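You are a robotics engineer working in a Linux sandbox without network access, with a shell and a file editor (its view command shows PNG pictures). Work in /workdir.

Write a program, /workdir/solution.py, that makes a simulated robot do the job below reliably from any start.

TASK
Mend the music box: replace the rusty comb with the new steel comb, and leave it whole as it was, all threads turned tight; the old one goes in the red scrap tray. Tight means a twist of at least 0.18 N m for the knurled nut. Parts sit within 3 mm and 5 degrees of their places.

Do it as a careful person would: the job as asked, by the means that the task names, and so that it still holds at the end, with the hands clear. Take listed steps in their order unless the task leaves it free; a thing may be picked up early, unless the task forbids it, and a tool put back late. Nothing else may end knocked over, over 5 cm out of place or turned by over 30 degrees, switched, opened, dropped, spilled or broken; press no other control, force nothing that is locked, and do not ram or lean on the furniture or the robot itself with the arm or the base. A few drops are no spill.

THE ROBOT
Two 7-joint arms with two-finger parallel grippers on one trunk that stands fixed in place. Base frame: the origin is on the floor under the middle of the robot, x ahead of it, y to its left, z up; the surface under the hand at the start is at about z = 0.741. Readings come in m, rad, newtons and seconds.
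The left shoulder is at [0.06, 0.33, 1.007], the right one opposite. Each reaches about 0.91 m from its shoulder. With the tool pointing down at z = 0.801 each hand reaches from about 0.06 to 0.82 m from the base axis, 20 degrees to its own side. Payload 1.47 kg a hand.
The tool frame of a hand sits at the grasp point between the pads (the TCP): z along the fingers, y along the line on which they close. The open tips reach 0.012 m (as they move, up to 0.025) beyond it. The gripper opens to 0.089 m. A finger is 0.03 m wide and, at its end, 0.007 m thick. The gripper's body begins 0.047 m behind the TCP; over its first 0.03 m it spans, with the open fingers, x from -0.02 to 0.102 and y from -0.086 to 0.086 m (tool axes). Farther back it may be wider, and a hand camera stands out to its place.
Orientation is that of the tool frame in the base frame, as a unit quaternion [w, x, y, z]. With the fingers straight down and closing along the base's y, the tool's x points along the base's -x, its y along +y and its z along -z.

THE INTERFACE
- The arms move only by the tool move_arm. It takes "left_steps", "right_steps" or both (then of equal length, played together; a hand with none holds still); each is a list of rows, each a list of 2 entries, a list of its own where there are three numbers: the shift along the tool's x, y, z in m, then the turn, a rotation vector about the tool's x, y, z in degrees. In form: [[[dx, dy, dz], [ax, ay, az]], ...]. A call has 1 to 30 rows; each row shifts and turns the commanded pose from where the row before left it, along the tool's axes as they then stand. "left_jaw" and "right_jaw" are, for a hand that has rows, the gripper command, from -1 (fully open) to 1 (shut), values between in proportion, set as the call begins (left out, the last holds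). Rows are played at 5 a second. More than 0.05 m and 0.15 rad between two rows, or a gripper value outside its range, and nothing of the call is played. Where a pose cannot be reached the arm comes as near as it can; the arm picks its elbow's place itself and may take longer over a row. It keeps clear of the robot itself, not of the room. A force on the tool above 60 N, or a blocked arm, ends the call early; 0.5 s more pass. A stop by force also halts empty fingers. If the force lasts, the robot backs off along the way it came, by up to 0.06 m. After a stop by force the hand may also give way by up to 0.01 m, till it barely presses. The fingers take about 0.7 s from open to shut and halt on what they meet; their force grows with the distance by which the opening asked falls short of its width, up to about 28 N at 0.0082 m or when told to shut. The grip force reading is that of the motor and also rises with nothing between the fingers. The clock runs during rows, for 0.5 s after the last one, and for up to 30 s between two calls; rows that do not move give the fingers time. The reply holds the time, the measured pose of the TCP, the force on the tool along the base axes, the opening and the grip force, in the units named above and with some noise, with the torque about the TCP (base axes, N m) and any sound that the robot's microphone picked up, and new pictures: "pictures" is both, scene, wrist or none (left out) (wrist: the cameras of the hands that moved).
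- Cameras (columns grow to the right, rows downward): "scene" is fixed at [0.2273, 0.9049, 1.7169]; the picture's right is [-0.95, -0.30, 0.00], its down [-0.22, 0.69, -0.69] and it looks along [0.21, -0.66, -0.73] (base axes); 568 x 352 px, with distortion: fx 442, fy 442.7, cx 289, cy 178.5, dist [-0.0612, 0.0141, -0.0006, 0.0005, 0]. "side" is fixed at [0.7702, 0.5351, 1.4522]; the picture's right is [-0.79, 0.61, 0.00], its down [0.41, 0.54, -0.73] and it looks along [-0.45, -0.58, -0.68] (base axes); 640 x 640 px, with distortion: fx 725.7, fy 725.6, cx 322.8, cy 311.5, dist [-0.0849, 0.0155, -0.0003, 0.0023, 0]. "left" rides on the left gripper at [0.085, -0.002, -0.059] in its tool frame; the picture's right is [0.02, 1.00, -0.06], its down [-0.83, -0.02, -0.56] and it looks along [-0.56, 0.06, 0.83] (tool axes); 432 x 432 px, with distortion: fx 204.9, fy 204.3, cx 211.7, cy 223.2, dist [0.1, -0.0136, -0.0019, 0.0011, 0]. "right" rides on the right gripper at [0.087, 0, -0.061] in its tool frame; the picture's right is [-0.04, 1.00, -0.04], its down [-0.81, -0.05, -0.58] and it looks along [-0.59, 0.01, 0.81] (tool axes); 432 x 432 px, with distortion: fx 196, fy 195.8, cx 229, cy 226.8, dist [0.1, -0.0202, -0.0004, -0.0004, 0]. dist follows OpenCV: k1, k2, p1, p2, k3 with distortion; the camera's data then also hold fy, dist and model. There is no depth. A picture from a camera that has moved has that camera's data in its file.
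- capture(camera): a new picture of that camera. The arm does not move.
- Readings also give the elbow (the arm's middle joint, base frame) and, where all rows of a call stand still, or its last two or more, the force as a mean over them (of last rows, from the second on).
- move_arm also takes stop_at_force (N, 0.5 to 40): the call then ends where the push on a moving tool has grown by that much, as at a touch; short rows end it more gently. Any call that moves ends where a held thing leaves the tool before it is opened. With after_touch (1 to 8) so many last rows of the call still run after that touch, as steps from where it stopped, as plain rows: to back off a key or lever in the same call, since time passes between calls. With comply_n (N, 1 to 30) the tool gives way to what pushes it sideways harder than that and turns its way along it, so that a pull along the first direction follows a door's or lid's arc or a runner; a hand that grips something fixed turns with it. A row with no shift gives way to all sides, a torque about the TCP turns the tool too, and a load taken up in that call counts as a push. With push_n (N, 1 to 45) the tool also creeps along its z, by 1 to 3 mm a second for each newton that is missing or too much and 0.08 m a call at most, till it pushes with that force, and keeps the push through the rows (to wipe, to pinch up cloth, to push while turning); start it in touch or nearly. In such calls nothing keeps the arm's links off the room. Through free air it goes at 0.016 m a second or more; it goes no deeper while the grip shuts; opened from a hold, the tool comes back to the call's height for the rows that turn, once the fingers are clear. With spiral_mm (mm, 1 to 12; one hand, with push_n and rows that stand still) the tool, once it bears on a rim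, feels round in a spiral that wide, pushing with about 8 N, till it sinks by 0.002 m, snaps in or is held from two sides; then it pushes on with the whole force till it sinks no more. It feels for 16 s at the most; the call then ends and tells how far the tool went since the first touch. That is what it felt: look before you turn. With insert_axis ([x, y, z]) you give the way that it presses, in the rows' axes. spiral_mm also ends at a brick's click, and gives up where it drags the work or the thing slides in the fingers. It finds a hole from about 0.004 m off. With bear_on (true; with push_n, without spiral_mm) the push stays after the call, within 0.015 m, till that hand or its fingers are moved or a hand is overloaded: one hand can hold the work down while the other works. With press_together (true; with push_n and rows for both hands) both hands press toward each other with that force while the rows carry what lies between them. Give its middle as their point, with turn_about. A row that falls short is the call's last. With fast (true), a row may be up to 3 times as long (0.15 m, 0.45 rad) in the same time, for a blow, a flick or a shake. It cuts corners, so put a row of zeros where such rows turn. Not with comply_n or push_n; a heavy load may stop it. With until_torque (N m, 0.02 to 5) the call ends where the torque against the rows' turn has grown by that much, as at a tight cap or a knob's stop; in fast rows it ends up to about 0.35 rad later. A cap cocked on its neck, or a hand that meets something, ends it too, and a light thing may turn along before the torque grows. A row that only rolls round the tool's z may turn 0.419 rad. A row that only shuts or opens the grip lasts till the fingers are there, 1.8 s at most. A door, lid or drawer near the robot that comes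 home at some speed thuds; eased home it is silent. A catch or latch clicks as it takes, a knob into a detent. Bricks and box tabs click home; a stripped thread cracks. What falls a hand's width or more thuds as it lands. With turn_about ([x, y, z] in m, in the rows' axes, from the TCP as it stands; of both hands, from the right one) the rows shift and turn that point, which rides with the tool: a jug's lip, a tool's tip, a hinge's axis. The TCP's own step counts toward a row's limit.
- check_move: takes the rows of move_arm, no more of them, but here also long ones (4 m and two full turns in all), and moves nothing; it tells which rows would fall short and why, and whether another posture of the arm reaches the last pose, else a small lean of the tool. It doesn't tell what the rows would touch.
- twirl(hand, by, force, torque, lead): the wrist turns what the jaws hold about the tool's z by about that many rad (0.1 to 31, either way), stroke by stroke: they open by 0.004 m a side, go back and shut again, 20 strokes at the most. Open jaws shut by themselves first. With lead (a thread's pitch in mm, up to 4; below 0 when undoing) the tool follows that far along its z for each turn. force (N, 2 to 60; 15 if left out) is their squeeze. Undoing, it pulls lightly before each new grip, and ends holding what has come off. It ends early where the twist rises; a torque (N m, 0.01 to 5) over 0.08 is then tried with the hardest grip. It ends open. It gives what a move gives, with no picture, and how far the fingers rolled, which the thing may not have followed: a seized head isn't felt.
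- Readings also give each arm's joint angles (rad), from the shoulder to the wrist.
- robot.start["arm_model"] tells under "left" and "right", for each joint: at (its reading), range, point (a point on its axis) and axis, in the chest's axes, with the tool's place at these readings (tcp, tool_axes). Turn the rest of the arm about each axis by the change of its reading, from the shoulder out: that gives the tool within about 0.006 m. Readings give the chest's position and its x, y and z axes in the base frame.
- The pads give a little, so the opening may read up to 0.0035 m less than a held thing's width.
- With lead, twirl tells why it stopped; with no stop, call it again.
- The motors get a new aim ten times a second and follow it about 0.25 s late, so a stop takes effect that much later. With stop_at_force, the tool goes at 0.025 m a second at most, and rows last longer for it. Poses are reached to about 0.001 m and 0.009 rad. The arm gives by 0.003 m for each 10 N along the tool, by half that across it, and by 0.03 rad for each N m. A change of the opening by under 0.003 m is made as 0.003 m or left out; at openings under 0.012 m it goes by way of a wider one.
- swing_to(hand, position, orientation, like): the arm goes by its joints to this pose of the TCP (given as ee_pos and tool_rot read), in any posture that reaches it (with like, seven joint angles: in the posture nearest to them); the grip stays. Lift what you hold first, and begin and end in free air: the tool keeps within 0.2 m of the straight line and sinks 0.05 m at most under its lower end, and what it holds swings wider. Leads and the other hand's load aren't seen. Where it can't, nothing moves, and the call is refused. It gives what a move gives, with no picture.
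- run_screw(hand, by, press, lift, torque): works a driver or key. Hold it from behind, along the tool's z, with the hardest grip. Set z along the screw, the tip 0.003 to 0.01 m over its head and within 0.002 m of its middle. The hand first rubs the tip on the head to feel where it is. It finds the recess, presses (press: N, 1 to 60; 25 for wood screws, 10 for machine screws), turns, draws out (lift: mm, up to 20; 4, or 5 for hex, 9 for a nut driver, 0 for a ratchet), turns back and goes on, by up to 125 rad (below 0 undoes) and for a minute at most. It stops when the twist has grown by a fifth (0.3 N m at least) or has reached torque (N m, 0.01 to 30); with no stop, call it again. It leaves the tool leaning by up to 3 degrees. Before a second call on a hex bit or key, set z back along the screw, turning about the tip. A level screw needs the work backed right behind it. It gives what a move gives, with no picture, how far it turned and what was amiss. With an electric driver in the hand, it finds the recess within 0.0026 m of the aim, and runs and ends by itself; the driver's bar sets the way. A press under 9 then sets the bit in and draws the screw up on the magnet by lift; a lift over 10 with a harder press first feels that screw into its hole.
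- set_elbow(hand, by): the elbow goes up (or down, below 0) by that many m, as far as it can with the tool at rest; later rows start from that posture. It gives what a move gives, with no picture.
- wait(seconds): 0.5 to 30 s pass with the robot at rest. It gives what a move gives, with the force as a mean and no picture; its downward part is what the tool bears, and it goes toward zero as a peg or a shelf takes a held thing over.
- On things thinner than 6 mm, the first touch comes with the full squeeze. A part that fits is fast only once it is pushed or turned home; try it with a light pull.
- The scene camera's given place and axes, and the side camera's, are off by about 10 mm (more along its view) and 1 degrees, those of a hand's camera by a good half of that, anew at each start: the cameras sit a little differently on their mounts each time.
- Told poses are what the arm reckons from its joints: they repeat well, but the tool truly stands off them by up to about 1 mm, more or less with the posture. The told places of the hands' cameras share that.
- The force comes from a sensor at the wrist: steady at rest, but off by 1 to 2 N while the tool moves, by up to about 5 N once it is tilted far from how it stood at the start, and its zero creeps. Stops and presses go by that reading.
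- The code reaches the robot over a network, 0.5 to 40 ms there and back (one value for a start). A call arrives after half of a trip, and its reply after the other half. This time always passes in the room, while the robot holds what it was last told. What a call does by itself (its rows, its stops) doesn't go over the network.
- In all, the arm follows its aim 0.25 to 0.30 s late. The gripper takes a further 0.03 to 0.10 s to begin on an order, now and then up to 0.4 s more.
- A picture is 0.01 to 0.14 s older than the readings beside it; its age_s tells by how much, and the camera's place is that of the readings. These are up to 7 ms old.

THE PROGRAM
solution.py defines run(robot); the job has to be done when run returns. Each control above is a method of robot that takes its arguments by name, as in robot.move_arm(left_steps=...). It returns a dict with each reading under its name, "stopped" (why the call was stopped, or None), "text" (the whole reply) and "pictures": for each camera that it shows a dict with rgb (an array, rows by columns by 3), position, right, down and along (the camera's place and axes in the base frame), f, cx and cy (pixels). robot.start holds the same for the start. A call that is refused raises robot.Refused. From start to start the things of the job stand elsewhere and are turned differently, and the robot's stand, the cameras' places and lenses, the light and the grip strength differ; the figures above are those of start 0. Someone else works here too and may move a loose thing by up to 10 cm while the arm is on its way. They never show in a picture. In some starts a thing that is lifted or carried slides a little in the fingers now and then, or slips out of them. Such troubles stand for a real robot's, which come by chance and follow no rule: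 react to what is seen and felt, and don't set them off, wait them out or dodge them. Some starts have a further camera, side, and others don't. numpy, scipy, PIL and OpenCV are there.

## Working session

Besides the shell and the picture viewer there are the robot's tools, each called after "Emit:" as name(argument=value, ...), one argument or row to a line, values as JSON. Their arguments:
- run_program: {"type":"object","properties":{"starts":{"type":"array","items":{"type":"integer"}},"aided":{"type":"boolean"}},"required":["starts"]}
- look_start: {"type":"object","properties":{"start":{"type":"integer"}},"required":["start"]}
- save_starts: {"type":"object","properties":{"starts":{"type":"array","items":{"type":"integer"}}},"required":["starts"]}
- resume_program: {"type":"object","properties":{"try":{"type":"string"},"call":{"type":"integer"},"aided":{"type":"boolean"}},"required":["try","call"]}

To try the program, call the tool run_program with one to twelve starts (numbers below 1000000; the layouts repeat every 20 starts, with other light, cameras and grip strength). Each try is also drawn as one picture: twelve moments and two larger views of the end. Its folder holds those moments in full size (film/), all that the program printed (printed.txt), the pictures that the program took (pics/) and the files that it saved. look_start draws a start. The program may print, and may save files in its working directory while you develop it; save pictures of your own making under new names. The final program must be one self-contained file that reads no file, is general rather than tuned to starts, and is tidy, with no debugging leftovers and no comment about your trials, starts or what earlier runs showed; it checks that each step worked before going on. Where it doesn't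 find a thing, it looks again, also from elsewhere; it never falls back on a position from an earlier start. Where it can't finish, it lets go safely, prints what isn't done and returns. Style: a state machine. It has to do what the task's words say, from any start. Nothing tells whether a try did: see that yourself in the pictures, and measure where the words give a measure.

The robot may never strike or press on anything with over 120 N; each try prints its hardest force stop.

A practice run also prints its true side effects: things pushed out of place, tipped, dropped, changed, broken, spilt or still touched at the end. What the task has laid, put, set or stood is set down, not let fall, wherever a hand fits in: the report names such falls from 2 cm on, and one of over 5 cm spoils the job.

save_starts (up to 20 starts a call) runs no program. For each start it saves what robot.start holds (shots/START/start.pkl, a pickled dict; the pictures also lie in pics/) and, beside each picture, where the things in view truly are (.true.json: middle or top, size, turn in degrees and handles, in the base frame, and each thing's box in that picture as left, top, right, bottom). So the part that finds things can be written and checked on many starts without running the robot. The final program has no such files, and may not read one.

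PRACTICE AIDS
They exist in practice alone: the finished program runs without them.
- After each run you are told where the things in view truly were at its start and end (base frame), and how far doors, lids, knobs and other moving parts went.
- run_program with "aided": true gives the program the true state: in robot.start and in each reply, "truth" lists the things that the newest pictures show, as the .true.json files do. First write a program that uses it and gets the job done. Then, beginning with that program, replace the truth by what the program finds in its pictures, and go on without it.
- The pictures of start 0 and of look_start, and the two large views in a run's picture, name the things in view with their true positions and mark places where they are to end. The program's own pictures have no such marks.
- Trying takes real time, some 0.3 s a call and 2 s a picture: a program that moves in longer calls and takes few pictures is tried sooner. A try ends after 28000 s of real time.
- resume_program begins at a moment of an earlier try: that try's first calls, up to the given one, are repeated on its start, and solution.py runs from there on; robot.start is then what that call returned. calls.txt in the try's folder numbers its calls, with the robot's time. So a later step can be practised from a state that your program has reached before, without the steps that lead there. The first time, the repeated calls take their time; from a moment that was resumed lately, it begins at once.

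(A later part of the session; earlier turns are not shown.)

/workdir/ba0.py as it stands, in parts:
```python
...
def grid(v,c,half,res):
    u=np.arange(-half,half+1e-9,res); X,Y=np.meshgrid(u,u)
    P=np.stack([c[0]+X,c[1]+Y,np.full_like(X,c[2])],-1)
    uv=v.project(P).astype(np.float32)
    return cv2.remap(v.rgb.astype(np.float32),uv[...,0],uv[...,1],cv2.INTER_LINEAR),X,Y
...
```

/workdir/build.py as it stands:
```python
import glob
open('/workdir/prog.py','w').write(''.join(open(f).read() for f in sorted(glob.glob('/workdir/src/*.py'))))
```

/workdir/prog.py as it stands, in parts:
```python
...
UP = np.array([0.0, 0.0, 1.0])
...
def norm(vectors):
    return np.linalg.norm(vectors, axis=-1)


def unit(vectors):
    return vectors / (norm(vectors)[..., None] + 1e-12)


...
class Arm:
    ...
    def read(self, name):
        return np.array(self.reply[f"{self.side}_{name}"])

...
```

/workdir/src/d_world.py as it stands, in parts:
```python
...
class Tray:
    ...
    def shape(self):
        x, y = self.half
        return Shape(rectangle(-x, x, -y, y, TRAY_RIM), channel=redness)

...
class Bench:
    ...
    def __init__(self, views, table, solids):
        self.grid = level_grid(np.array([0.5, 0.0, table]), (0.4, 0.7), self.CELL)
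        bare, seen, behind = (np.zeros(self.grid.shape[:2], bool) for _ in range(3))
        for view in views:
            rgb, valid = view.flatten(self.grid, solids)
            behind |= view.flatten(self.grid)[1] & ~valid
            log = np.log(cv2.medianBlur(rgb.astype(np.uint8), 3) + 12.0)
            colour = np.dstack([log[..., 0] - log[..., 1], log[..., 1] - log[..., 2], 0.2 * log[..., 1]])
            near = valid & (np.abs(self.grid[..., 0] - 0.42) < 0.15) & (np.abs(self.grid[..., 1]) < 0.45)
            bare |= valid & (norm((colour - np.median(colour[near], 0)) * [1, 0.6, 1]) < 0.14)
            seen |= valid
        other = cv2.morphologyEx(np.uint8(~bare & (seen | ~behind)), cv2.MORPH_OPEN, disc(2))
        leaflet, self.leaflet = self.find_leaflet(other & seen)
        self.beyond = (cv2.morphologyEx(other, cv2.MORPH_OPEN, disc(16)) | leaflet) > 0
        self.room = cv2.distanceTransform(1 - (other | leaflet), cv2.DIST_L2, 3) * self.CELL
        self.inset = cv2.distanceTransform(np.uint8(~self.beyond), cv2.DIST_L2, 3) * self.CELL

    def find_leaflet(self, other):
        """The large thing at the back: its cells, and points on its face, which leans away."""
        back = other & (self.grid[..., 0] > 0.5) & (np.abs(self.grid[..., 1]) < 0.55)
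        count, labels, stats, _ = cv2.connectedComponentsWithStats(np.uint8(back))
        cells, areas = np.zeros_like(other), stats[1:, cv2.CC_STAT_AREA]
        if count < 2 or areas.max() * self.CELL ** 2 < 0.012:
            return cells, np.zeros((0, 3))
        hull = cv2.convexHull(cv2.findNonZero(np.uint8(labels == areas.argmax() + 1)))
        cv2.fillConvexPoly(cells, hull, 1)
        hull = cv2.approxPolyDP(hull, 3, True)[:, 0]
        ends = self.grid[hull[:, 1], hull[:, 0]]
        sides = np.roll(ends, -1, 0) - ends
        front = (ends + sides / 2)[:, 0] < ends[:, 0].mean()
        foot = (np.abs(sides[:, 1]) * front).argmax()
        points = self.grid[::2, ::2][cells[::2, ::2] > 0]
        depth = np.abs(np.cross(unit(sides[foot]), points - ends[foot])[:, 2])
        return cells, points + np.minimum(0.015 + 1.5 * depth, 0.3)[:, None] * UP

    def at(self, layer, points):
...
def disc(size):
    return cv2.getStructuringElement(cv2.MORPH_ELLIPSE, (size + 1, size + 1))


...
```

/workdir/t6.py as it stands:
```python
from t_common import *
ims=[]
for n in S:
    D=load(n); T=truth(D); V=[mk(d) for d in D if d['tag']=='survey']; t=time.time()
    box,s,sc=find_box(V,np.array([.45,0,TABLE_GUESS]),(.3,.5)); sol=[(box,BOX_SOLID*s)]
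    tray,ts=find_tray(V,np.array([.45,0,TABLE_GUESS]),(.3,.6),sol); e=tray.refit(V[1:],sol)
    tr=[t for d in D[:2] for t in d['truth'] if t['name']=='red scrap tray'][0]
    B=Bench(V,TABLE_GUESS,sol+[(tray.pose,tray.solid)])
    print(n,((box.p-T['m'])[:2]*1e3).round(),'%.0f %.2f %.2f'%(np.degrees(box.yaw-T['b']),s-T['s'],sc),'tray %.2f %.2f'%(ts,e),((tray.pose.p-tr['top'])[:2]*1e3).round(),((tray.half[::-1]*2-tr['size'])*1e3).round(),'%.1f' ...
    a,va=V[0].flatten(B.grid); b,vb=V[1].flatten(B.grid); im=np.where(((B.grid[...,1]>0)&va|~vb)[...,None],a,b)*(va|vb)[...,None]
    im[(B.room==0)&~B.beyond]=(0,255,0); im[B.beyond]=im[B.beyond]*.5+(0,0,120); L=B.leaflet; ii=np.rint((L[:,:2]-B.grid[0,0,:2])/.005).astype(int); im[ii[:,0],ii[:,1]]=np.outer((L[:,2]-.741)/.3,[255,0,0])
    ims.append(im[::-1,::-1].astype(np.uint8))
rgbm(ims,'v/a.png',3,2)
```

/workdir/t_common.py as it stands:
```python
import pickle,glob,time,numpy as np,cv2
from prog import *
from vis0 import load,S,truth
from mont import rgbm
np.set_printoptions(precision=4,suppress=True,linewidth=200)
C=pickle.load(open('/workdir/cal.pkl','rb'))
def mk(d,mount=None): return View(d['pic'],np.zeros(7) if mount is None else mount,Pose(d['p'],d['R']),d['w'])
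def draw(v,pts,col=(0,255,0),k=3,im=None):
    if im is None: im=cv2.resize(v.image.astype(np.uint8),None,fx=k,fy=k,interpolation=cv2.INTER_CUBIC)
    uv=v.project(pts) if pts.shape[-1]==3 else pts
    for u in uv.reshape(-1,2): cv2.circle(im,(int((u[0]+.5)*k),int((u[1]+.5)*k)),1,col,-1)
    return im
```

View /workdir/v/a.png

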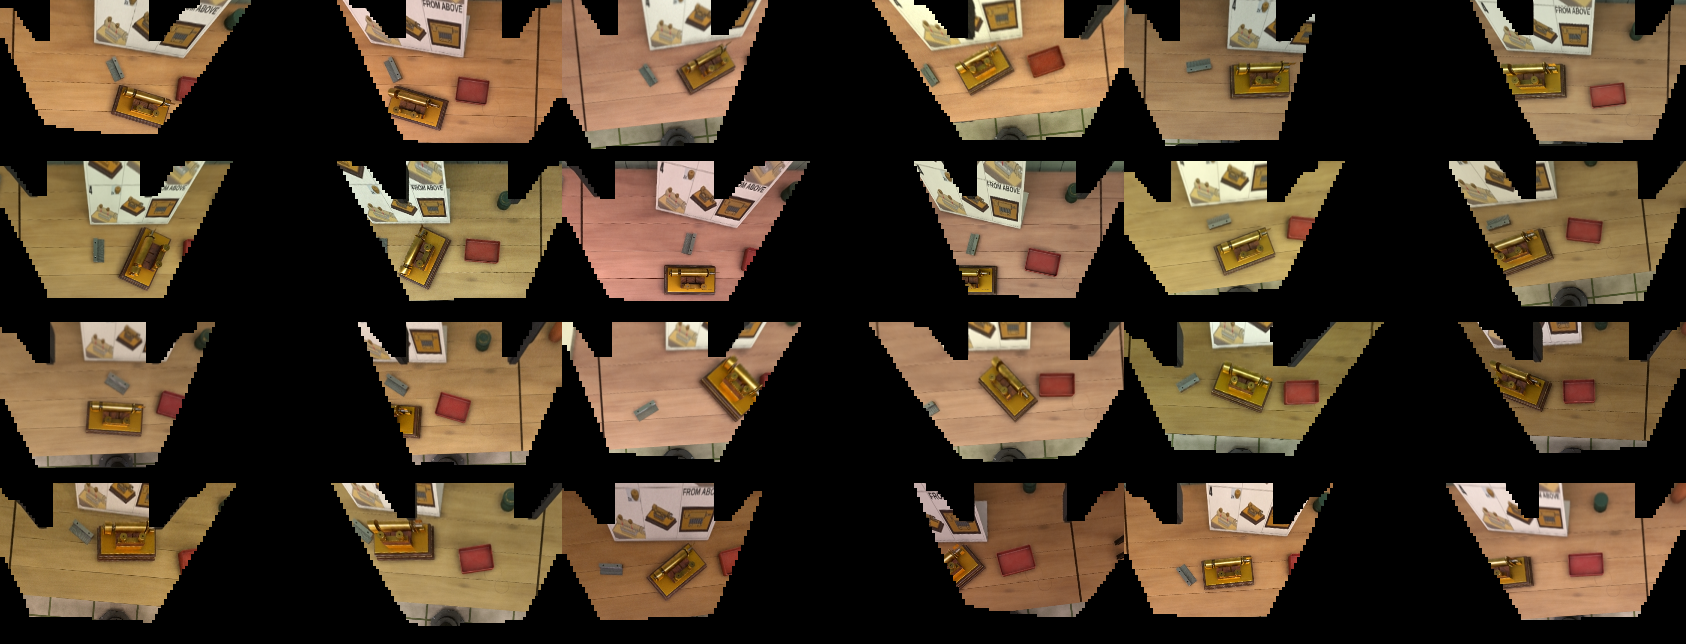

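```bash
cd /workdir && python3 - <<'EOF'
s=open('src/d_world.py').read()
s=s.replace("bare, seen, behind = (np.zeros(self.grid.shape[:2], bool) for _ in range(3))","bare, pale, seen, behind = (np.zeros(self.grid.shape[:2], bool) for _ in range(4))")
s=s.replace("""            bare |= valid & (norm((colour - np.median(colour[near], 0)) * [1, 0.6, 1]) < 0.14)
""","""            bare |= valid & (norm((colour - np.median(colour[near], 0)) * [1, 0.6, 1]) < 0.14)
            red, _, blue = np.moveaxis(log - np.median(log[near], 0), -1, 0)
            pale |= valid & (blue > 0.2) & (blue > red + 0.2)
""")
s=s.replace("self.find_leaflet(other & seen)","self.find_leaflet(pale)")
s=s.replace('''    def find_leaflet(self, other):
        """The large thing at the back: its cells, and points on its face, which leans away."""
        back = other & (self.grid[..., 0] > 0.5) & (np.abs(self.grid[..., 1]) < 0.55)
        count, labels, stats, _ = cv2.connectedComponentsWithStats(np.uint8(back))
        cells, areas = np.zeros_like(other), stats[1:, cv2.CC_STAT_AREA]
        if count < 2 or areas.max() * self.CELL ** 2 < 0.012:''','''    def find_leaflet(self, pale):
        """The large pale thing at the back: its cells, and points on its face, which leans away."""
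        back = np.uint8(pale & (self.grid[..., 0] > 0.5))
        count, labels, stats, _ = cv2.connectedComponentsWithStats(back, connectivity=4)
        cells, areas = np.zeros_like(back), stats[1:, cv2.CC_STAT_AREA]
        if count < 2 or areas.max() * self.CELL ** 2 < 0.008:''')
open('src/d_world.py','w').write(s)
EOF
python3 build.py && python3 t6.py
```

```text
21 [6. 7.] -2 -0.02 0.59 tray 0.54 0.72 [5. 2.] [9. 7.] 1.0
22 [-2. -8.] 0 -0.01 0.62 tray 0.72 0.74 [ -8. -11.] [11. 14.] 1.0
23 [1. 1.] 1 -0.02 0.65 tray 0.72 0.73 [-1.  2.] [7. 8.] 1.0
25 [-6.  3.] 1 -0.04 0.49 tray 0.74 0.78 [-9.  4.] [3. 8.] 1.0
26 [-7.  9.] 1 -0.03 0.76 tray 0.72 0.76 [-12.   4.] [-0.  5.] 0.9
27 [ 2. -2.] 0 -0.01 0.61 tray 0.70 0.77 [-9.  0.] [ 5. 13.] 0.9
28 [-6. -4.] 1 -0.03 0.63 tray 0.66 0.77 [-13.  -2.] [ 7. 10.] 1.0
31 [-3. -5.] 0 -0.01 0.59 tray 0.73 0.76 [-8. -3.] [11. 15.] 1.0
32 [ -7. -15.] 0 -0.00 0.66 tray 0.67 0.78 [ -8. -13.] [ 2. 12.] 1.0
36 [ 2. -3.] -1 0.04 0.66 tray 0.60 0.79 [ -1. -11.] [10. 17.] 1.0
38 [-2.  3.] -1 0.02 0.76 tray 0.63 0.77 [-5.  4.] [ 3. 11.] 1.0
39 [-4. -4.] 0 -0.08 0.69 tray 0.69 0.75 [-6.  5.] [2. 9.] 1.0
```

View /workdir/v/a.png

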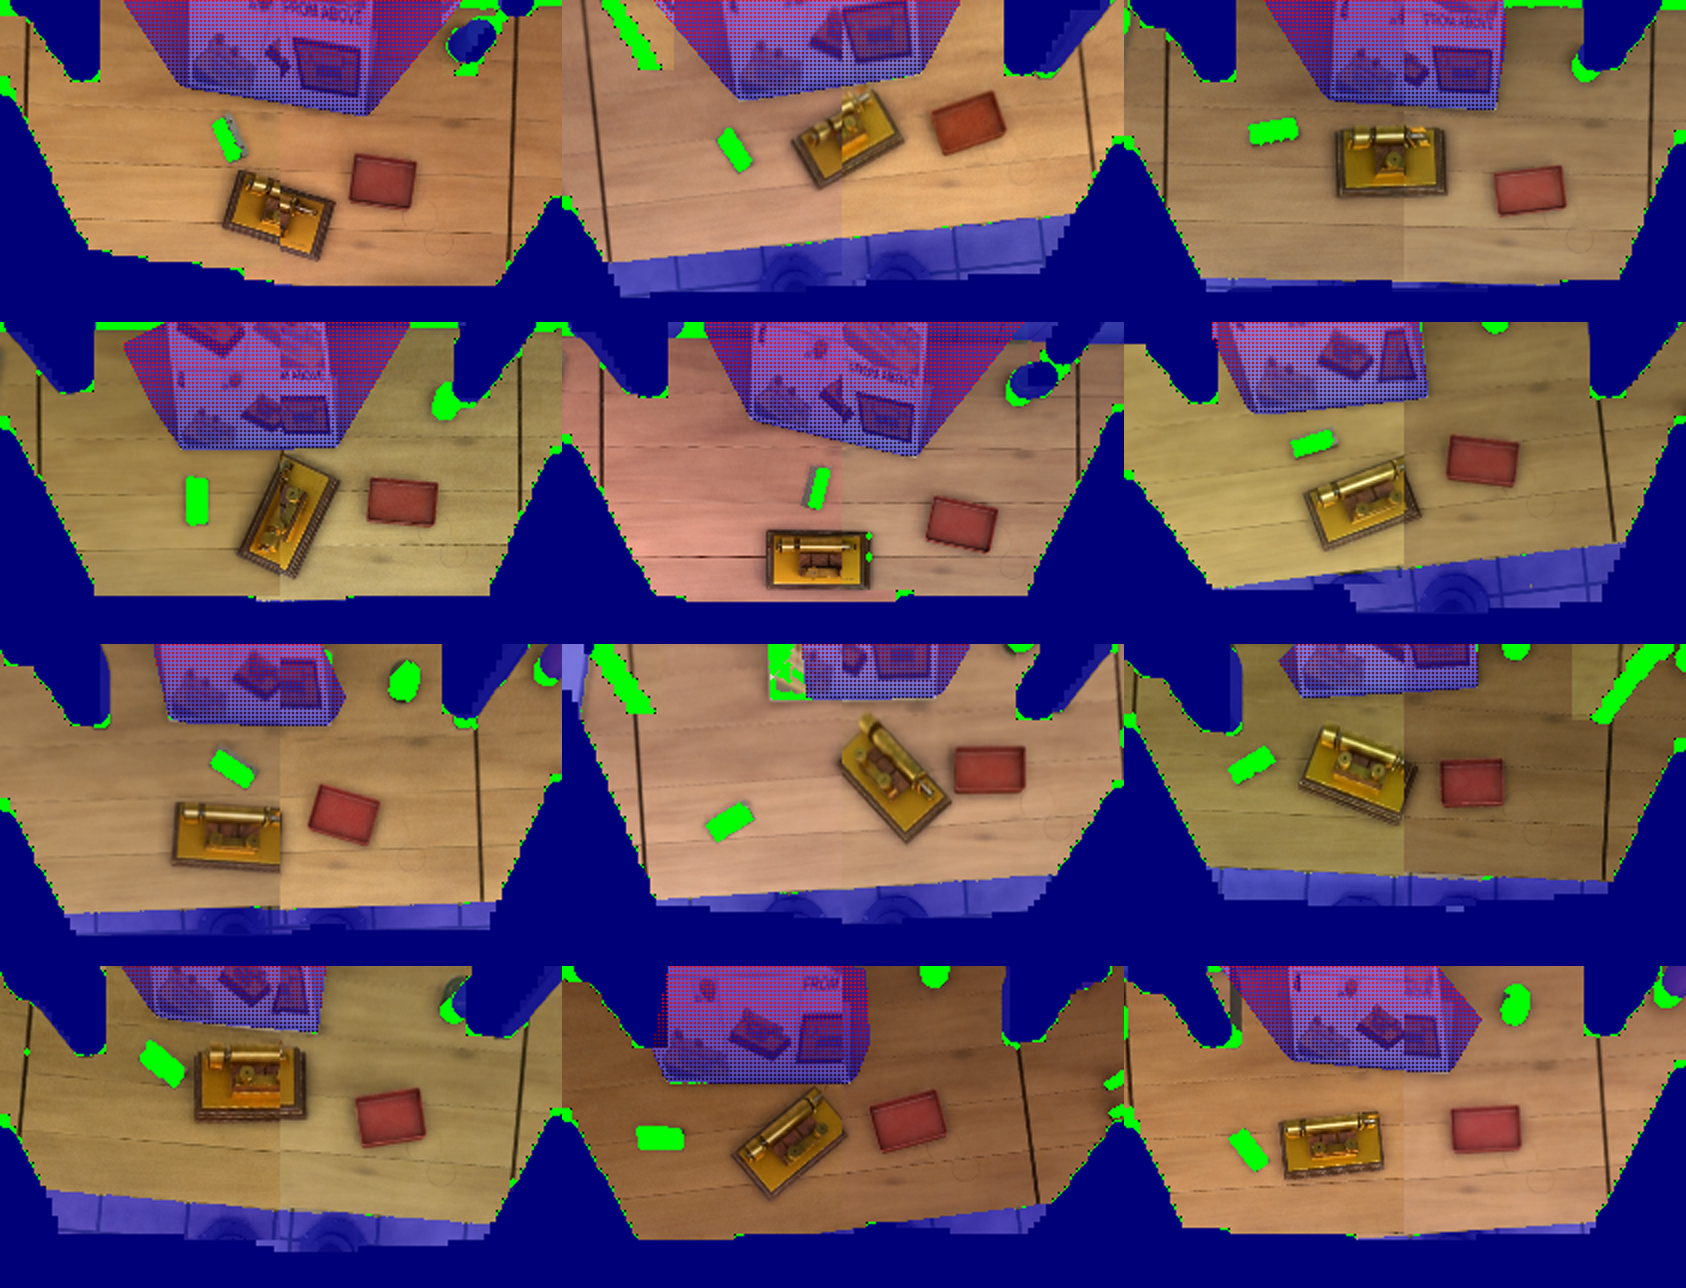

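```bash
cd /workdir && python3 - <<'EOF'
s=open('src/d_world.py').read()
s=s.replace("back = np.uint8(pale & (self.grid[..., 0] > 0.5))","back = cv2.morphologyEx(np.uint8(pale & (self.grid[..., 0] > 0.5)), cv2.MORPH_CLOSE, disc(2))")
s=s.replace("""        depth = np.abs(np.cross(unit(sides[foot]), points - ends[foot])[:, 2])
        return cells, points + np.minimum(0.015 + 1.5 * depth, 0.3)[:, None] * UP
""","""        along = (points - ends[foot]) @ unit(sides[foot])
        depth = np.abs(np.cross(unit(sides[foot]), points - ends[foot])[:, 2])
        within = (along > along[depth < 0.04].min() - 0.01) & (along < along[depth < 0.04].max() + 0.01)
        return cells, (points + np.minimum(0.015 + 1.5 * depth, 0.3)[:, None] * UP)[within]
""")
open('src/d_world.py','w').write(s)
EOF
python3 build.py && python3 t6.py >/dev/null && echo ok
```

```text
ok
```

Emit:
run_program(
  starts=[0,21,27,32],
  aided=true,
)

```text
start 0: the program ran to its end; ended at 609 s after 192 calls; force stops 0; side effects: none; picture: runs/007_start0/film.png
truly, at the start (base frame, m): cylinder music box middle [0.435, 0.052, 0.787], turned -74.0 degrees; steel comb middle [0.318, 0.243, 0.747], turned -75.0 degrees; brass clamp bar middle [0.405, 0.044, 0.815], turned -74.0 degrees; knurled nut middle [0.395, 0.078, 0.829], turned 66.0 degrees; knurled nut middle [0.415, 0.009, 0.83], turned -101.0 degrees; rusty comb middle [0.421, 0.048, 0.803], turned -74.0 degrees; red scrap tray top [0.442, -0.266, 0.745], turned -87.0 degrees; red scrap tray middle [0.442, -0.266, 0.751], turned -87.0 degrees; leaflet middle [0.713, -0.015, 0.87], turned -103.0 degrees
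truly, at the end (base frame, m): cylinder music box middle [0.435, 0.052, 0.787], turned -74.0 degrees; steel comb middle [0.318, 0.243, 0.747], turned -75.0 degrees; brass clamp bar middle [0.387, 0.349, 0.746], turned -73.0 degrees; knurled nut middle [0.416, 0.244, 0.749], turned -92.0 degrees; knurled nut middle [0.37, -0.145, 0.749], turned -128.0 degrees; rusty comb middle [0.447, -0.268, 0.751], turned -87.0 degrees; red scrap tray top [0.442, -0.266, 0.745], turned -87.0 degrees; red scrap tray middle [0.442, -0.266, 0.751], turned -87.0 degrees; grooved post middle [0.321, -0.787, 0.783], turned -91.0 degrees
hort of its aim|search: the arm fell short of its aim|search: the arm fell short of its aim|search: the arm fell short of its aim|search: the arm fell short of its aim|search: the arm fell short of its aim|search: the arm fell short of its aim|search: the arm fell short of its aim|search: the arm fell short of its aim|Not done: steel comb onto the studs, clamp bar onto the studs, left nu|give_up: the arm fell short of its aim|Not done: steel comb onto the studs, clamp bar onto the studs, left nu

start 21: the program ran to its end; ended at 344 s after 82 calls; force stops 0; side effects: none; picture: runs/007_start21/film.png
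truly, at the start (base frame, m): cylinder music box middle [0.357, 0.003, 0.785], turned -106.0 degrees; steel comb middle [0.541, 0.128, 0.748], turned 25.0 degrees; brass clamp bar middle [0.328, 0.011, 0.811], turned -106.0 degrees; knurled nut middle [0.338, 0.044, 0.826], turned 168.0 degrees; knurled nut middle [0.319, -0.021, 0.824], turned -106.0 degrees; rusty comb middle [0.344, 0.007, 0.801], turned -106.0 degrees; red scrap tray top [0.436, -0.254, 0.746], turned -98.0 degrees; red scrap tray middle [0.436, -0.254, 0.753], turned -98.0 degrees; leaflet middle [0.738, -0.007, 0.884], turned -99.0 degrees
truly, at the end (base frame, m): cylinder music box middle [0.356, 0.003, 0.785], turned -106.0 degrees; steel comb middle [0.541, 0.128, 0.748], turned 25.0 degrees; brass clamp bar middle [0.328, 0.011, 0.811], turned -106.0 degrees; knurled nut middle [0.337, 0.044, 0.83], turned -162.0 degrees; knurled nut middle [0.318, -0.021, 0.824], turned -106.0 degrees; rusty comb middle [0.343, 0.007, 0.801], turned -106.0 degrees; red scrap tray top [0.436, -0.254, 0.746], turned -98.0 degrees; red scrap tray middle [0.436, -0.254, 0.753], turned -98.0 degrees
unscrew: the left nut didn't come off: it turns too hard, or the strok|unscrew: the left nut didn't come off: the jaws are shut, and hold not|the left nut isn't in sight|Not done: left nut aside, right nut aside, clamp bar aside, rusty comb

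start 27: the program ran to its end; ended at 1193 s after 329 calls; force stops 0; side effects: none; picture: runs/007_start27/film.png
truly, at the start (base frame, m): cylinder music box middle [0.442, 0.107, 0.785], turned -69.0 degrees; steel comb middle [0.596, 0.231, 0.746], turned -72.0 degrees; brass clamp bar middle [0.413, 0.096, 0.812], turned -69.0 degrees; knurled nut middle [0.4, 0.129, 0.826], turned 131.0 degrees; knurled nut middle [0.425, 0.063, 0.824], turned -69.0 degrees; rusty comb middle [0.428, 0.102, 0.801], turned -69.0 degrees; red scrap tray top [0.55, -0.194, 0.744], turned -97.0 degrees; red scrap tray middle [0.55, -0.194, 0.75], turned -97.0 degrees
truly, at the end (base frame, m): cylinder music box middle [0.438, 0.105, 0.785], turned -70.0 degrees; steel comb middle [0.425, 0.1, 0.801], turned -70.0 degrees; brass clamp bar middle [0.41, 0.094, 0.812], turned -70.0 degrees; knurled nut middle [0.397, 0.128, 0.824], turned 110.0 degrees; knurled nut middle [0.421, 0.062, 0.83], turned -51.0 degrees; rusty comb middle [0.556, -0.193, 0.75], turned -96.0 degrees; red scrap tray top [0.55, -0.194, 0.744], turned -97.0 degrees; red scrap tray middle [0.55, -0.194, 0.75], turned -97.0 degrees
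tighten: the arm fell short of its aim|locate: the box has been moved|unscrew: the right nut didn't come off: it turns too hard, or the stro|unscrew: the right nut didn't come off: the jaws are shut, and hold no|the right nut isn't in sight|Not done: right nut onto the studs

start 32: the program ran to its end; ended at 1114 s after 387 calls; force stops 0; side effects: tune bar is still touched; picture: runs/007_start32/film.png
truly, at the start (base frame, m): cylinder music box middle [0.57, 0.13, 0.783], turned -111.0 degrees; steel comb middle [0.606, 0.398, 0.745], turned -59.0 degrees; brass clamp bar middle [0.541, 0.14, 0.81], turned -111.0 degrees; knurled nut middle [0.553, 0.173, 0.824], turned -136.0 degrees; knurled nut middle [0.529, 0.108, 0.825], turned -102.0 degrees; rusty comb middle [0.556, 0.135, 0.799], turned -111.0 degrees; red scrap tray top [0.549, -0.157, 0.743], turned -88.0 degrees; red scrap tray middle [0.549, -0.157, 0.749], turned -88.0 degrees
truly, at the end (base frame, m): cylinder music box middle [0.569, 0.13, 0.783], turned -111.0 degrees; steel comb middle [0.649, 0.338, 0.745], turned -59.0 degrees; brass clamp bar middle [0.298, 0.42, 1.02], turned -145.0 degrees; knurled nut middle [0.475, 0.246, 0.747], turned 118.0 degrees; knurled nut middle [0.446, 0.17, 0.747], turned 0.0 degrees; rusty comb middle [0.558, -0.156, 0.749], turned -88.0 degrees; red scrap tray top [0.55, -0.157, 0.743], turned -88.0 degrees; grooved post middle [0.43, -0.716, 0.781], turned -92.0 degrees; grooved post middle [0.505, -0.72, 0.781], turned -97.0 degrees
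mething on the way to the steel comb|put_on: the box has been moved|put_on: the box has been moved|put_on: the box has been moved|put_on: the arm fell short of its aim|put_on: the box has been moved|put_on: the box has been moved|put_on: the arm fell short of its aim|put_on: the box has been moved|put_on: the box has been moved|put_on: the box has been moved|put_on: the arm fell short of its aim|put_on: the box has been moved|Not done: steel comb onto the studs, clamp bar onto the studs, left nu
```

```bash
cd /workdir && sed -n 1,75p runs/007_start0/log.txt | cut -c1-260
```

```text
STATE survey call 0 t 0  grip None
   #1 1.5 move_ l n3 {'left_jaw': -1.0} p [0.3798, 0.2012, 1.1] F [0.2, -0.2, -0.2] T [0.03, 0.01, 0.0] w 0.0888 j7 -2.435  ["left joints allow a turn about the tool's z of: [1.571, -5.934]"]
   #2 2.7 move_ r n3 {'right_jaw': -1.0} p [0.3801, -0.2002, 1.0998] F [-0.1, -0.3, -0.2] T [0.04, -0.01, 0.0] w 0.0888 j7 -2.498  ["right joints allow a turn about the tool's z of: [6.283, -1.571]"]
   #3 3.5 move_ l n1 {'pictures': 'wrist'} p [0.38, 0.2008, 1.1] F [0.11, -0.04, -0.25] T [0.01, 0.0, 0.0] w 0.0888 j7 -2.436  ["left joints allow a turn about the tool's z of: [1.571, -5.934]"]
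      view 3 aim [0.38 0.2  1.1  0.   0.   0.  ] err [0.  0.8 0.  0.  2.  2. ] twist model 0.63 true 0.71
   #4 4.3 move_ r n1 {'pictures': 'wrist'} p [0.3801, -0.2001, 1.1] F [-0.11, -0.18, -0.12] T [0.03, -0.01, 0.0] w 0.0888 j7 -2.499  ["right joints allow a turn about the tool's z of: [6.283, -1.571]"]
      view 4 aim [ 0.38 -0.2   1.1   0.    0.    0.  ] err [ 0.1 -0.1  0.  -2.   0.   2. ] twist model 0.63 true 0.64
      fit [3, 4] n128 h0 [ 0.4315 -0.2689  0.741 ] yaw 3.7 tilt 0.0 d [-0.  0.  0.] e 0.76 h 0.00
STATE calibrate call 4 t 4.3  grip None
   #5 6.3 move_ r n2 {} p [0.3801, -0.2001, 1.1] F [-0.14, -0.18, -0.11] T [0.04, -0.01, 0.0] w 0.0888 j7 -2.499  ["right joints allow a turn about the tool's z of: [6.283, -1.571]"]
   #6 11.1 move_ r n21 {} p [0.2992, -0.4198, 1.0399] F [0.3, 0.0, -0.1] T [0.0, 0.05, 0.0] w 0.0888 j7 -2.297  ["right joints allow a turn about the tool's z of: [6.283, -1.92]"]
   #7 14.7 move_ l n15 {'left_jaw': -1.0} p [0.4381, 0.0544, 1.0009] F [0.1, 0.0, -0.2] T [0.0, 0.01, 0.0] w 0.0888 j7 -1.841  ["left joints allow a turn about the tool's z of: [1.222, -4.887]"]
   #8 15.5 move_ l n1 {'pictures': 'wrist'} p [0.4381, 0.0546, 1.001] F [0.23, 0.02, -0.18] T [-0.01, 0.02, -0.01] w 0.0888 j7 -1.843  ["left joints allow a turn about the tool's z of: [1.222, -4.887]"]
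      view 8 aim [0.438  0.054  1.001  0.6618 0.     0.    ] err [ 0.1  0.6  0.  -3.7  3.8  1.3] twist model 1.46 true 1.30
   #9 17.4 move_ l n5 {'left_jaw': -1.0} p [0.4241, 0.0668, 0.9308] F [0.0, -0.3, 0.0] T [0.04, -0.01, 0.0] w 0.0888 j7 -1.662  ["left joints allow a turn about the tool's z of: [1.396, -4.712]"]
   #10 18.2 move_ l n1 {'pictures': 'wrist'} p [0.4241, 0.0666, 0.9311] F [-0.02, -0.29, -0.11] T [0.03, -0.01, 0.0] w 0.0888 j7 -1.662  ["left joints allow a turn about the tool's z of: [1.396, -4.712]"]
      view 10 aim [0.4238 0.0661 0.931  0.8378 0.     0.    ] err [ 0.3  0.5  0.1  0.1 -0.8  1.8] twist model 1.64 true 1.48
   #11 21.2 move_ l n12 {'left_jaw': -1.0} p [0.4038, 0.0439, 0.9409] F [0.2, 0.2, -0.2] T [-0.02, 0.01, -0.01] w 0.0888 j7 -0.541  ["left joints allow a turn about the tool's z of: [2.443, -3.491]"]
   #12 22.0 move_ l n1 {'pictures': 'wrist'} p [0.4038, 0.0439, 0.9409] F [0.17, 0.15, -0.2] T [-0.02, 0.0, 0.0] w 0.0888 j7 -0.541  ["left joints allow a turn about the tool's z of: [2.443, -3.491]"]
      view 12 aim [0.4037 0.0438 0.941  1.885  0.     0.    ] err [ 0.1  0.1 -0.1 -0.4 -1.2 -1.6] twist model 2.75 true 2.60
   #13 23.6 move_ l n5 {'left_jaw': -1.0} p [0.3977, 0.0633, 0.8858] F [0.2, -0.2, -0.1] T [0.03, 0.03, 0.0] w 0.0888 j7 -0.576  ["left joints allow a turn about the tool's z of: [2.443, -3.491]"]
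   #14 24.4 move_ l n1 {'pictures': 'wrist'} p [0.3977, 0.0632, 0.8857] F [0.18, -0.16, -0.17] T [0.03, 0.02, 0.0] w 0.0888 j7 -0.576  ["left joints allow a turn about the tool's z of: [2.443, -3.491]"]
      view 14 aim [0.3976 0.0629 0.886  1.885  0.     0.    ] err [ 0.1  0.3 -0.3 -0.4 -1.2 -1.6] twist model 2.73 true 2.57
   #15 27.4 move_ l n12 {'left_jaw': -1.0} p [0.3649, 0.0522, 0.9008] F [0.3, 0.0, -0.1] T [0.01, 0.04, 0.0] w 0.0888 j7 0.583  ["left joints allow a turn about the tool's z of: [3.665, -2.443]"]
   #16 28.2 move_ l n1 {'pictures': 'wrist'} p [0.3649, 0.0521, 0.9007] F [0.28, -0.05, -0.14] T [0.02, 0.04, 0.0] w 0.0888 j7 0.581  ["left joints allow a turn about the tool's z of: [3.665, -2.443]"]
      view 16 aim [0.3646 0.0522 0.901  2.9322 0.     0.    ] err [ 0.3 -0.1 -0.3 -1.  -2.   0.2] twist model 3.84 true 3.72
   #17 31.2 move_ l n12 {'left_jaw': -1.0} p [0.3769, 0.0147, 0.9304] F [0.3, 0.0, -0.3] T [0.0, 0.03, -0.01] w 0.0888 j7 1.635  ["left joints allow a turn about the tool's z of: [4.712, -1.396]"]
   #18 32.0 move_ l n1 {'pictures': 'wrist'} p [0.3769, 0.0147, 0.9305] F [0.23, -0.02, -0.31] T [0.01, 0.02, -0.01] w 0.0888 j7 1.634  ["left joints allow a turn about the tool's z of: [4.712, -1.396]"]
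      view 18 aim [0.377  0.0141 0.931  3.9794 0.     0.    ] err [-0.1  0.6 -0.5  0.1 -0.8  1.8] twist model 4.92 true 4.78
      calib [0.4042 0.0442 0.7387] 16.67 s 1.0614 [0.0005 0.002 ] e 0.83 h 0.92 [-0.0028  0.0012  0.0008  0.0097  0.0074  0.0002  0.0004]
   #19 38.0 move_ l n23 {'left_jaw': 0.7303370786516854} p [0.4037, 0.0446, 0.8977] F [0.1, 0.1, -0.4] T [-0.02, 0.01, 0.0] w 0.012 j7 -0.588  ["left joints allow a turn about the tool's z of: [2.443, -3.491]"]
   #20 38.8 move_ l n1 {'pictures': 'wrist'} p [0.4038, 0.0445, 0.8979] F [0.05, 0.07, -0.34] T [-0.03, 0.01, 0.01] w 0.012 j7 -0.588  ["left joints allow a turn about the tool's z of: [2.443, -3.491]"]
      view 20 aim [0.4042 0.0442 0.897  1.8618 0.     0.    ] err [-0.4  0.3  0.9  2.8  0.   0. ] twist model 2.72 true 2.55
      fit [20] n170 h0 [0.4043 0.0444 0.7387] yaw 16.5 tilt 0.0 d [0.2 0.3 0. ] e 0.85 h 0.00
   #21 41.0 move_ l n8 {'stop_at_force': 4} p [0.4043, 0.0446, 0.8673] F [0.1, -0.3, -0.1] T [0.05, 0.01, 0.0] w 0.012 j7 -0.611  ["left joints allow a turn about the tool's z of: [2.443, -3.665]"]
   #22 46.7 move_ l n30 {'stop_at_force': 3} p [0.4042, 0.0446, 0.8444] F [0.3, 0.2, 0.4] T [-0.02, 0.02, 0.0] w 0.0116 j7 -0.646 stopped in row 26 (left hand): the force on the tool changed by as much as was asked; the commanded pose now lies on the row's lin
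   #23 47.7 move_ l n2 {} p [0.4042, 0.0447, 0.8444] F [0.22, 0.21, 0.29] T [-0.03, 0.02, 0.0] w 0.012 j7 -0.646  ["left joints allow a turn about the tool's z of: [2.443, -4.363]"]
   #24 49.7 move_ l n7 {} p [0.4043, 0.0447, 0.912] F [0.2, 0.1, 0.2] T [-0.02, 0.03, -0.01] w 0.012 j7 -0.579  ["left joints allow a turn about the tool's z of: [2.443, -3.491]"]
STATE begin_step call 24 t 49.7 [([0.395, 0.078, 0.829], 66.0, 0), ([0.415, 0.009, 0.83], -101.0, 0)] grip None
SAY left nut aside
STATE locate call 24 t 49.7 [([0.395, 0.078, 0.829], 66.0, 0), ([0.415, 0.009, 0.83], -101.0, 0)] grip None
   #25 51.7 move_ l n5 {'left_jaw': 0.06522740475003574} p [0.393, 0.0792, 0.8921] F [0.0, -0.2, -0.1] T [0.02, -0.01, 0.0] w 0.042 j7 -0.855  ["left joints allow a turn about the tool's z of: [2.967, -3.84]"]
   #26 52.5 move_ l n1 {'pictures': 'wrist'} p [0.3931, 0.0789, 0.8922] F [0.07, -0.12, -0.14] T [0.04, 0.0, 0.01] w 0.042 j7 -0.855  ["left joints allow a turn about the tool's z of: [2.967, -3.84]"]
      view 26 aim [0.3938 0.0787 0.8924 1.6    0.     0.    ] err [-0.7  0.2 -0.2  1.9  0.   0. ] twist model 2.43 true 2.29
      fit [26] n170 h0 [0.4045 0.0444 0.7412] yaw 16.6 tilt 0.0 d [0.3 0.2 0. ] e 0.88 h 0.00
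STATE grasp call 26 t 52.5 [([0.395, 0.078, 0.829], 66.0, 0), ([0.415, 0.009, 0.83], -101.0, 0)] grip [ 0.   0.  27.7]
   #27 53.3 move_ l n1 {} p [0.3931, 0.0789, 0.8921] F [0.09, -0.13, -0.15] T [0.02, 0.0, 0.0] w 0.042 j7 -0.855  ["left joints allow a turn about the tool's z of: [2.967, -3.84]"]
   #28 54.1 move_ l n1 {} p [0.3931, 0.0789, 0.8922] F [0.1, -0.13, -0.15] T [0.03, -0.01, 0.0] w 0.042 j7 -0.855  ["left joints allow a turn about the tool's z of: [2.967, -3.84]"]
   #29 54.9 move_ l n1 {} p [0.3941, 0.0792, 0.8924] F [0.1, -0.3, -0.1] T [0.06, 0.0, 0.0] w 0.042 j7 -0.857  ["left joints allow a turn about the tool's z of: [2.967, -3.84]"]
   #30 55.6 move_ l n1 {} p [0.394, 0.0791, 0.8923] F [0.03, -0.3, -0.04] T [0.05, 0.01, 0.0] w 0.042 j7 -0.857  ["left joints allow a turn about the tool's z of: [2.967, -3.84]"]
   #31 58.6 move_ l n12 {'stop_at_force': 5} p [0.3944, 0.0791, 0.847] F [0.5, -0.2, -0.2] T [0.03, 0.06, 0.01] w 0.0416 j7 -0.906  ["left joints allow a turn about the tool's z of: [2.094, -3.84]"]
STATE unscrew call 31 t 58.6 [([0.395, 0.078, 0.829], 66.0, 0), ([0.415, 0.009, 0.83], -101.0, 0)] grip [ 0.   0.  27.7]
   #32 122.6 twirl l n0 {'hand': 'left', 'by': -31, 'force': 20, 'lead': -1.1} p [0.3945, 0.0786, 0.85] F [-0.04, -0.14, -0.15] T [0.04, -0.01, 0.01] w 0.0412 j7 2.604  ['fingers rolled: -16.057', 'strokes: 6']
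   #33 196.4 twirl l n0 {'hand': 'left', 'by': -31, 'force': 20, 'lead': -1.1} p [0.3945, 0.0786, 0.853] F [0.3, -0.26, 0.24] T [0.05, 0.03, 0.01] w 0.0412 j7 2.601  ['fingers rolled: -15.708', 'strokes: 6']
   #34 213.2 twirl l n0 {'hand': 'left', 'by': -31, 'force': 20, 'lead': -1.1} p [0.3943, 0.0793, 0.8583] F [0.3, -0.4, -0.5] T [0.07, 0.04, 0.0] w 0.0272 j7 2.595 it has come off its thread and is still held ['fingers rolled: -3.142', 'strokes: 2']
STATE lift call 34 t 213.2 [([0.395, 0.079, 0.84], -93.0, 1), ([0.415, 0.009, 0.83], -101.0, 0)] grip [ 0.   0.  27.7]
   #35 214.8 move_ l n5 {'stop_at_force': 12} p [0.3945, 0.0784, 0.8738] F [0.2, -0.3, -0.4] T [0.06, 0.02, 0.0] w 0.0272 j7 2.588  ["left joints allow a turn about the tool's z of: [5.585, -0.349]"]
STATE carry call 35 t 214.8 [([0.395, 0.078, 0.855], -93.0, 1), ([0.415, 0.009, 0.83], -101.0, 0)] grip [ 0.   0.  27.7]
   #36 215.6 move_ l n1 {'pictures': 'wrist'} p [0.3945, 0.0785, 0.8735] F [0.17, -0.13, -0.55] T [0.01, 0.02, 0.0] w 0.0272 j7 2.588  ["left joints allow a turn about the tool's z of: [5.585, -0.349]"]
      view 36 aim [ 0.3943  0.0793  0.8732  5.0922  0.0111 -0.0051] err [ 0.2 -0.8  0.3 -0.   0.   0. ] twist model 5.92 true 5.73
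      fit [36] n28 h1 [0.3945 0.0788 0.8464] yaw -68.2 tilt 0.7 d [0.2 0.1 0.6] e 0.17 h 1.00
      fit [36] n28 h1 [0.3945 0.0788 0.8464] yaw -68.2 tilt 0.7 d [0.2 0.1 0. ] e 0.22 h 1.00
   #37 221.2 move_ l n24 {} p [0.4147, 0.2442, 0.7839] F [0.1, -0.1, -0.4] T [0.03, -0.01, 0.0] w 0.0272 j7 2.196  ["left joints allow a turn about the tool's z of: [5.236, -0.873]"]
STATE set_aside call 37 t 221.2 [([0.415, 0.244, 0.765], -92.0, 0), ([0.415, 0.009, 0.83], -101.0, 0)] grip [ 0.  -0.2 27.1]
   #38 221.9 move_ l n1 {'pictures': 'wrist'} p [0.4148, 0.244, 0.7842] F [0.04, -0.25, -0.49] T [0.05, -0.01, 0.0] w 0.0272 j7 2.196  ["left joints allow a turn about the tool's z of: [5.236, -0.873]"]
      view 38 aim [0.4148 0.2449 0.7843 5.0922 0.     0.    ] err [ 0.  -0.9 -0.1 -0.   1.1  1.7] twist model 5.57 true 5.34
      fit [38] n28 h1 [0.4153 0.2442 0.7569] yaw -68.2 tilt 0.1 d [ 0.3  0.1 -0.2] e 0.35 h 1.00
      fit [38] n28 h1 [0.4153 0.2442 0.7569] yaw -68.2 tilt 0.1 d [0.2 0.1 0. ] e 0.37 h 1.00
   #39 225.2 move_ l n16 {'stop_at_force': 3} p [0.4151, 0.244, 0.7676] F [0.1, -0.4, -0.1] T [0.09, 0.03, -0.01] w 0.0272 j7 2.201 stopped in row 13 (left hand): the force on the tool changed by as much as was asked; the commanded pose now lies on the row's l
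   #40 226.6 move_ l n3 {'left_jaw': 0.15511504519947394} p [0.4151, 0.244, 0.7676] F [0.29, -0.42, -0.04] T [0.08, 0.03, 0.0] w 0.0372 j7 2.201  ["left joints allow a turn about the tool's z of: [6.109, -0.873]"]
   #41 228.6 move_ l n7 {} p [0.4148, 0.2441, 0.8174] F [0.4, -0.5, -0.3] T [0.08, 0.06, 0.0] w 0.0372 j7 2.187  ["left joints allow a turn about the tool's z of: [5.236, -0.873]"]
   #42 229.4 move_ l n1 {'pictures': 'wrist'} p [0.4149, 0.2441, 0.8174] F [0.38, -0.48, -0.23] T [0.09, 0.05, 0.0] w 0.0372 j7 2.187  ["left joints allow a turn about the tool's z of: [5.236, -0.873]"]
      view 42 aim [0.4146 0.2449 0.8176 5.0922 0.     0.    ] err [ 0.3 -0.8 -0.2 -0.   1.1  1.7] twist model 5.57 true 5.33
      fit [42] n28 h1 [0.4153 0.2448 0.7412] yaw -68.2 tilt 0.0 d [-0.1  0.6  0. ] e 0.48 h 1.00
STATE end_step call 42 t 229.4 [([0.416, 0.244, 0.749], -92.0, 0), ([0.415, 0.009, 0.83], -101.0, 0)] grip [-0.  -0.5 27.3]
```

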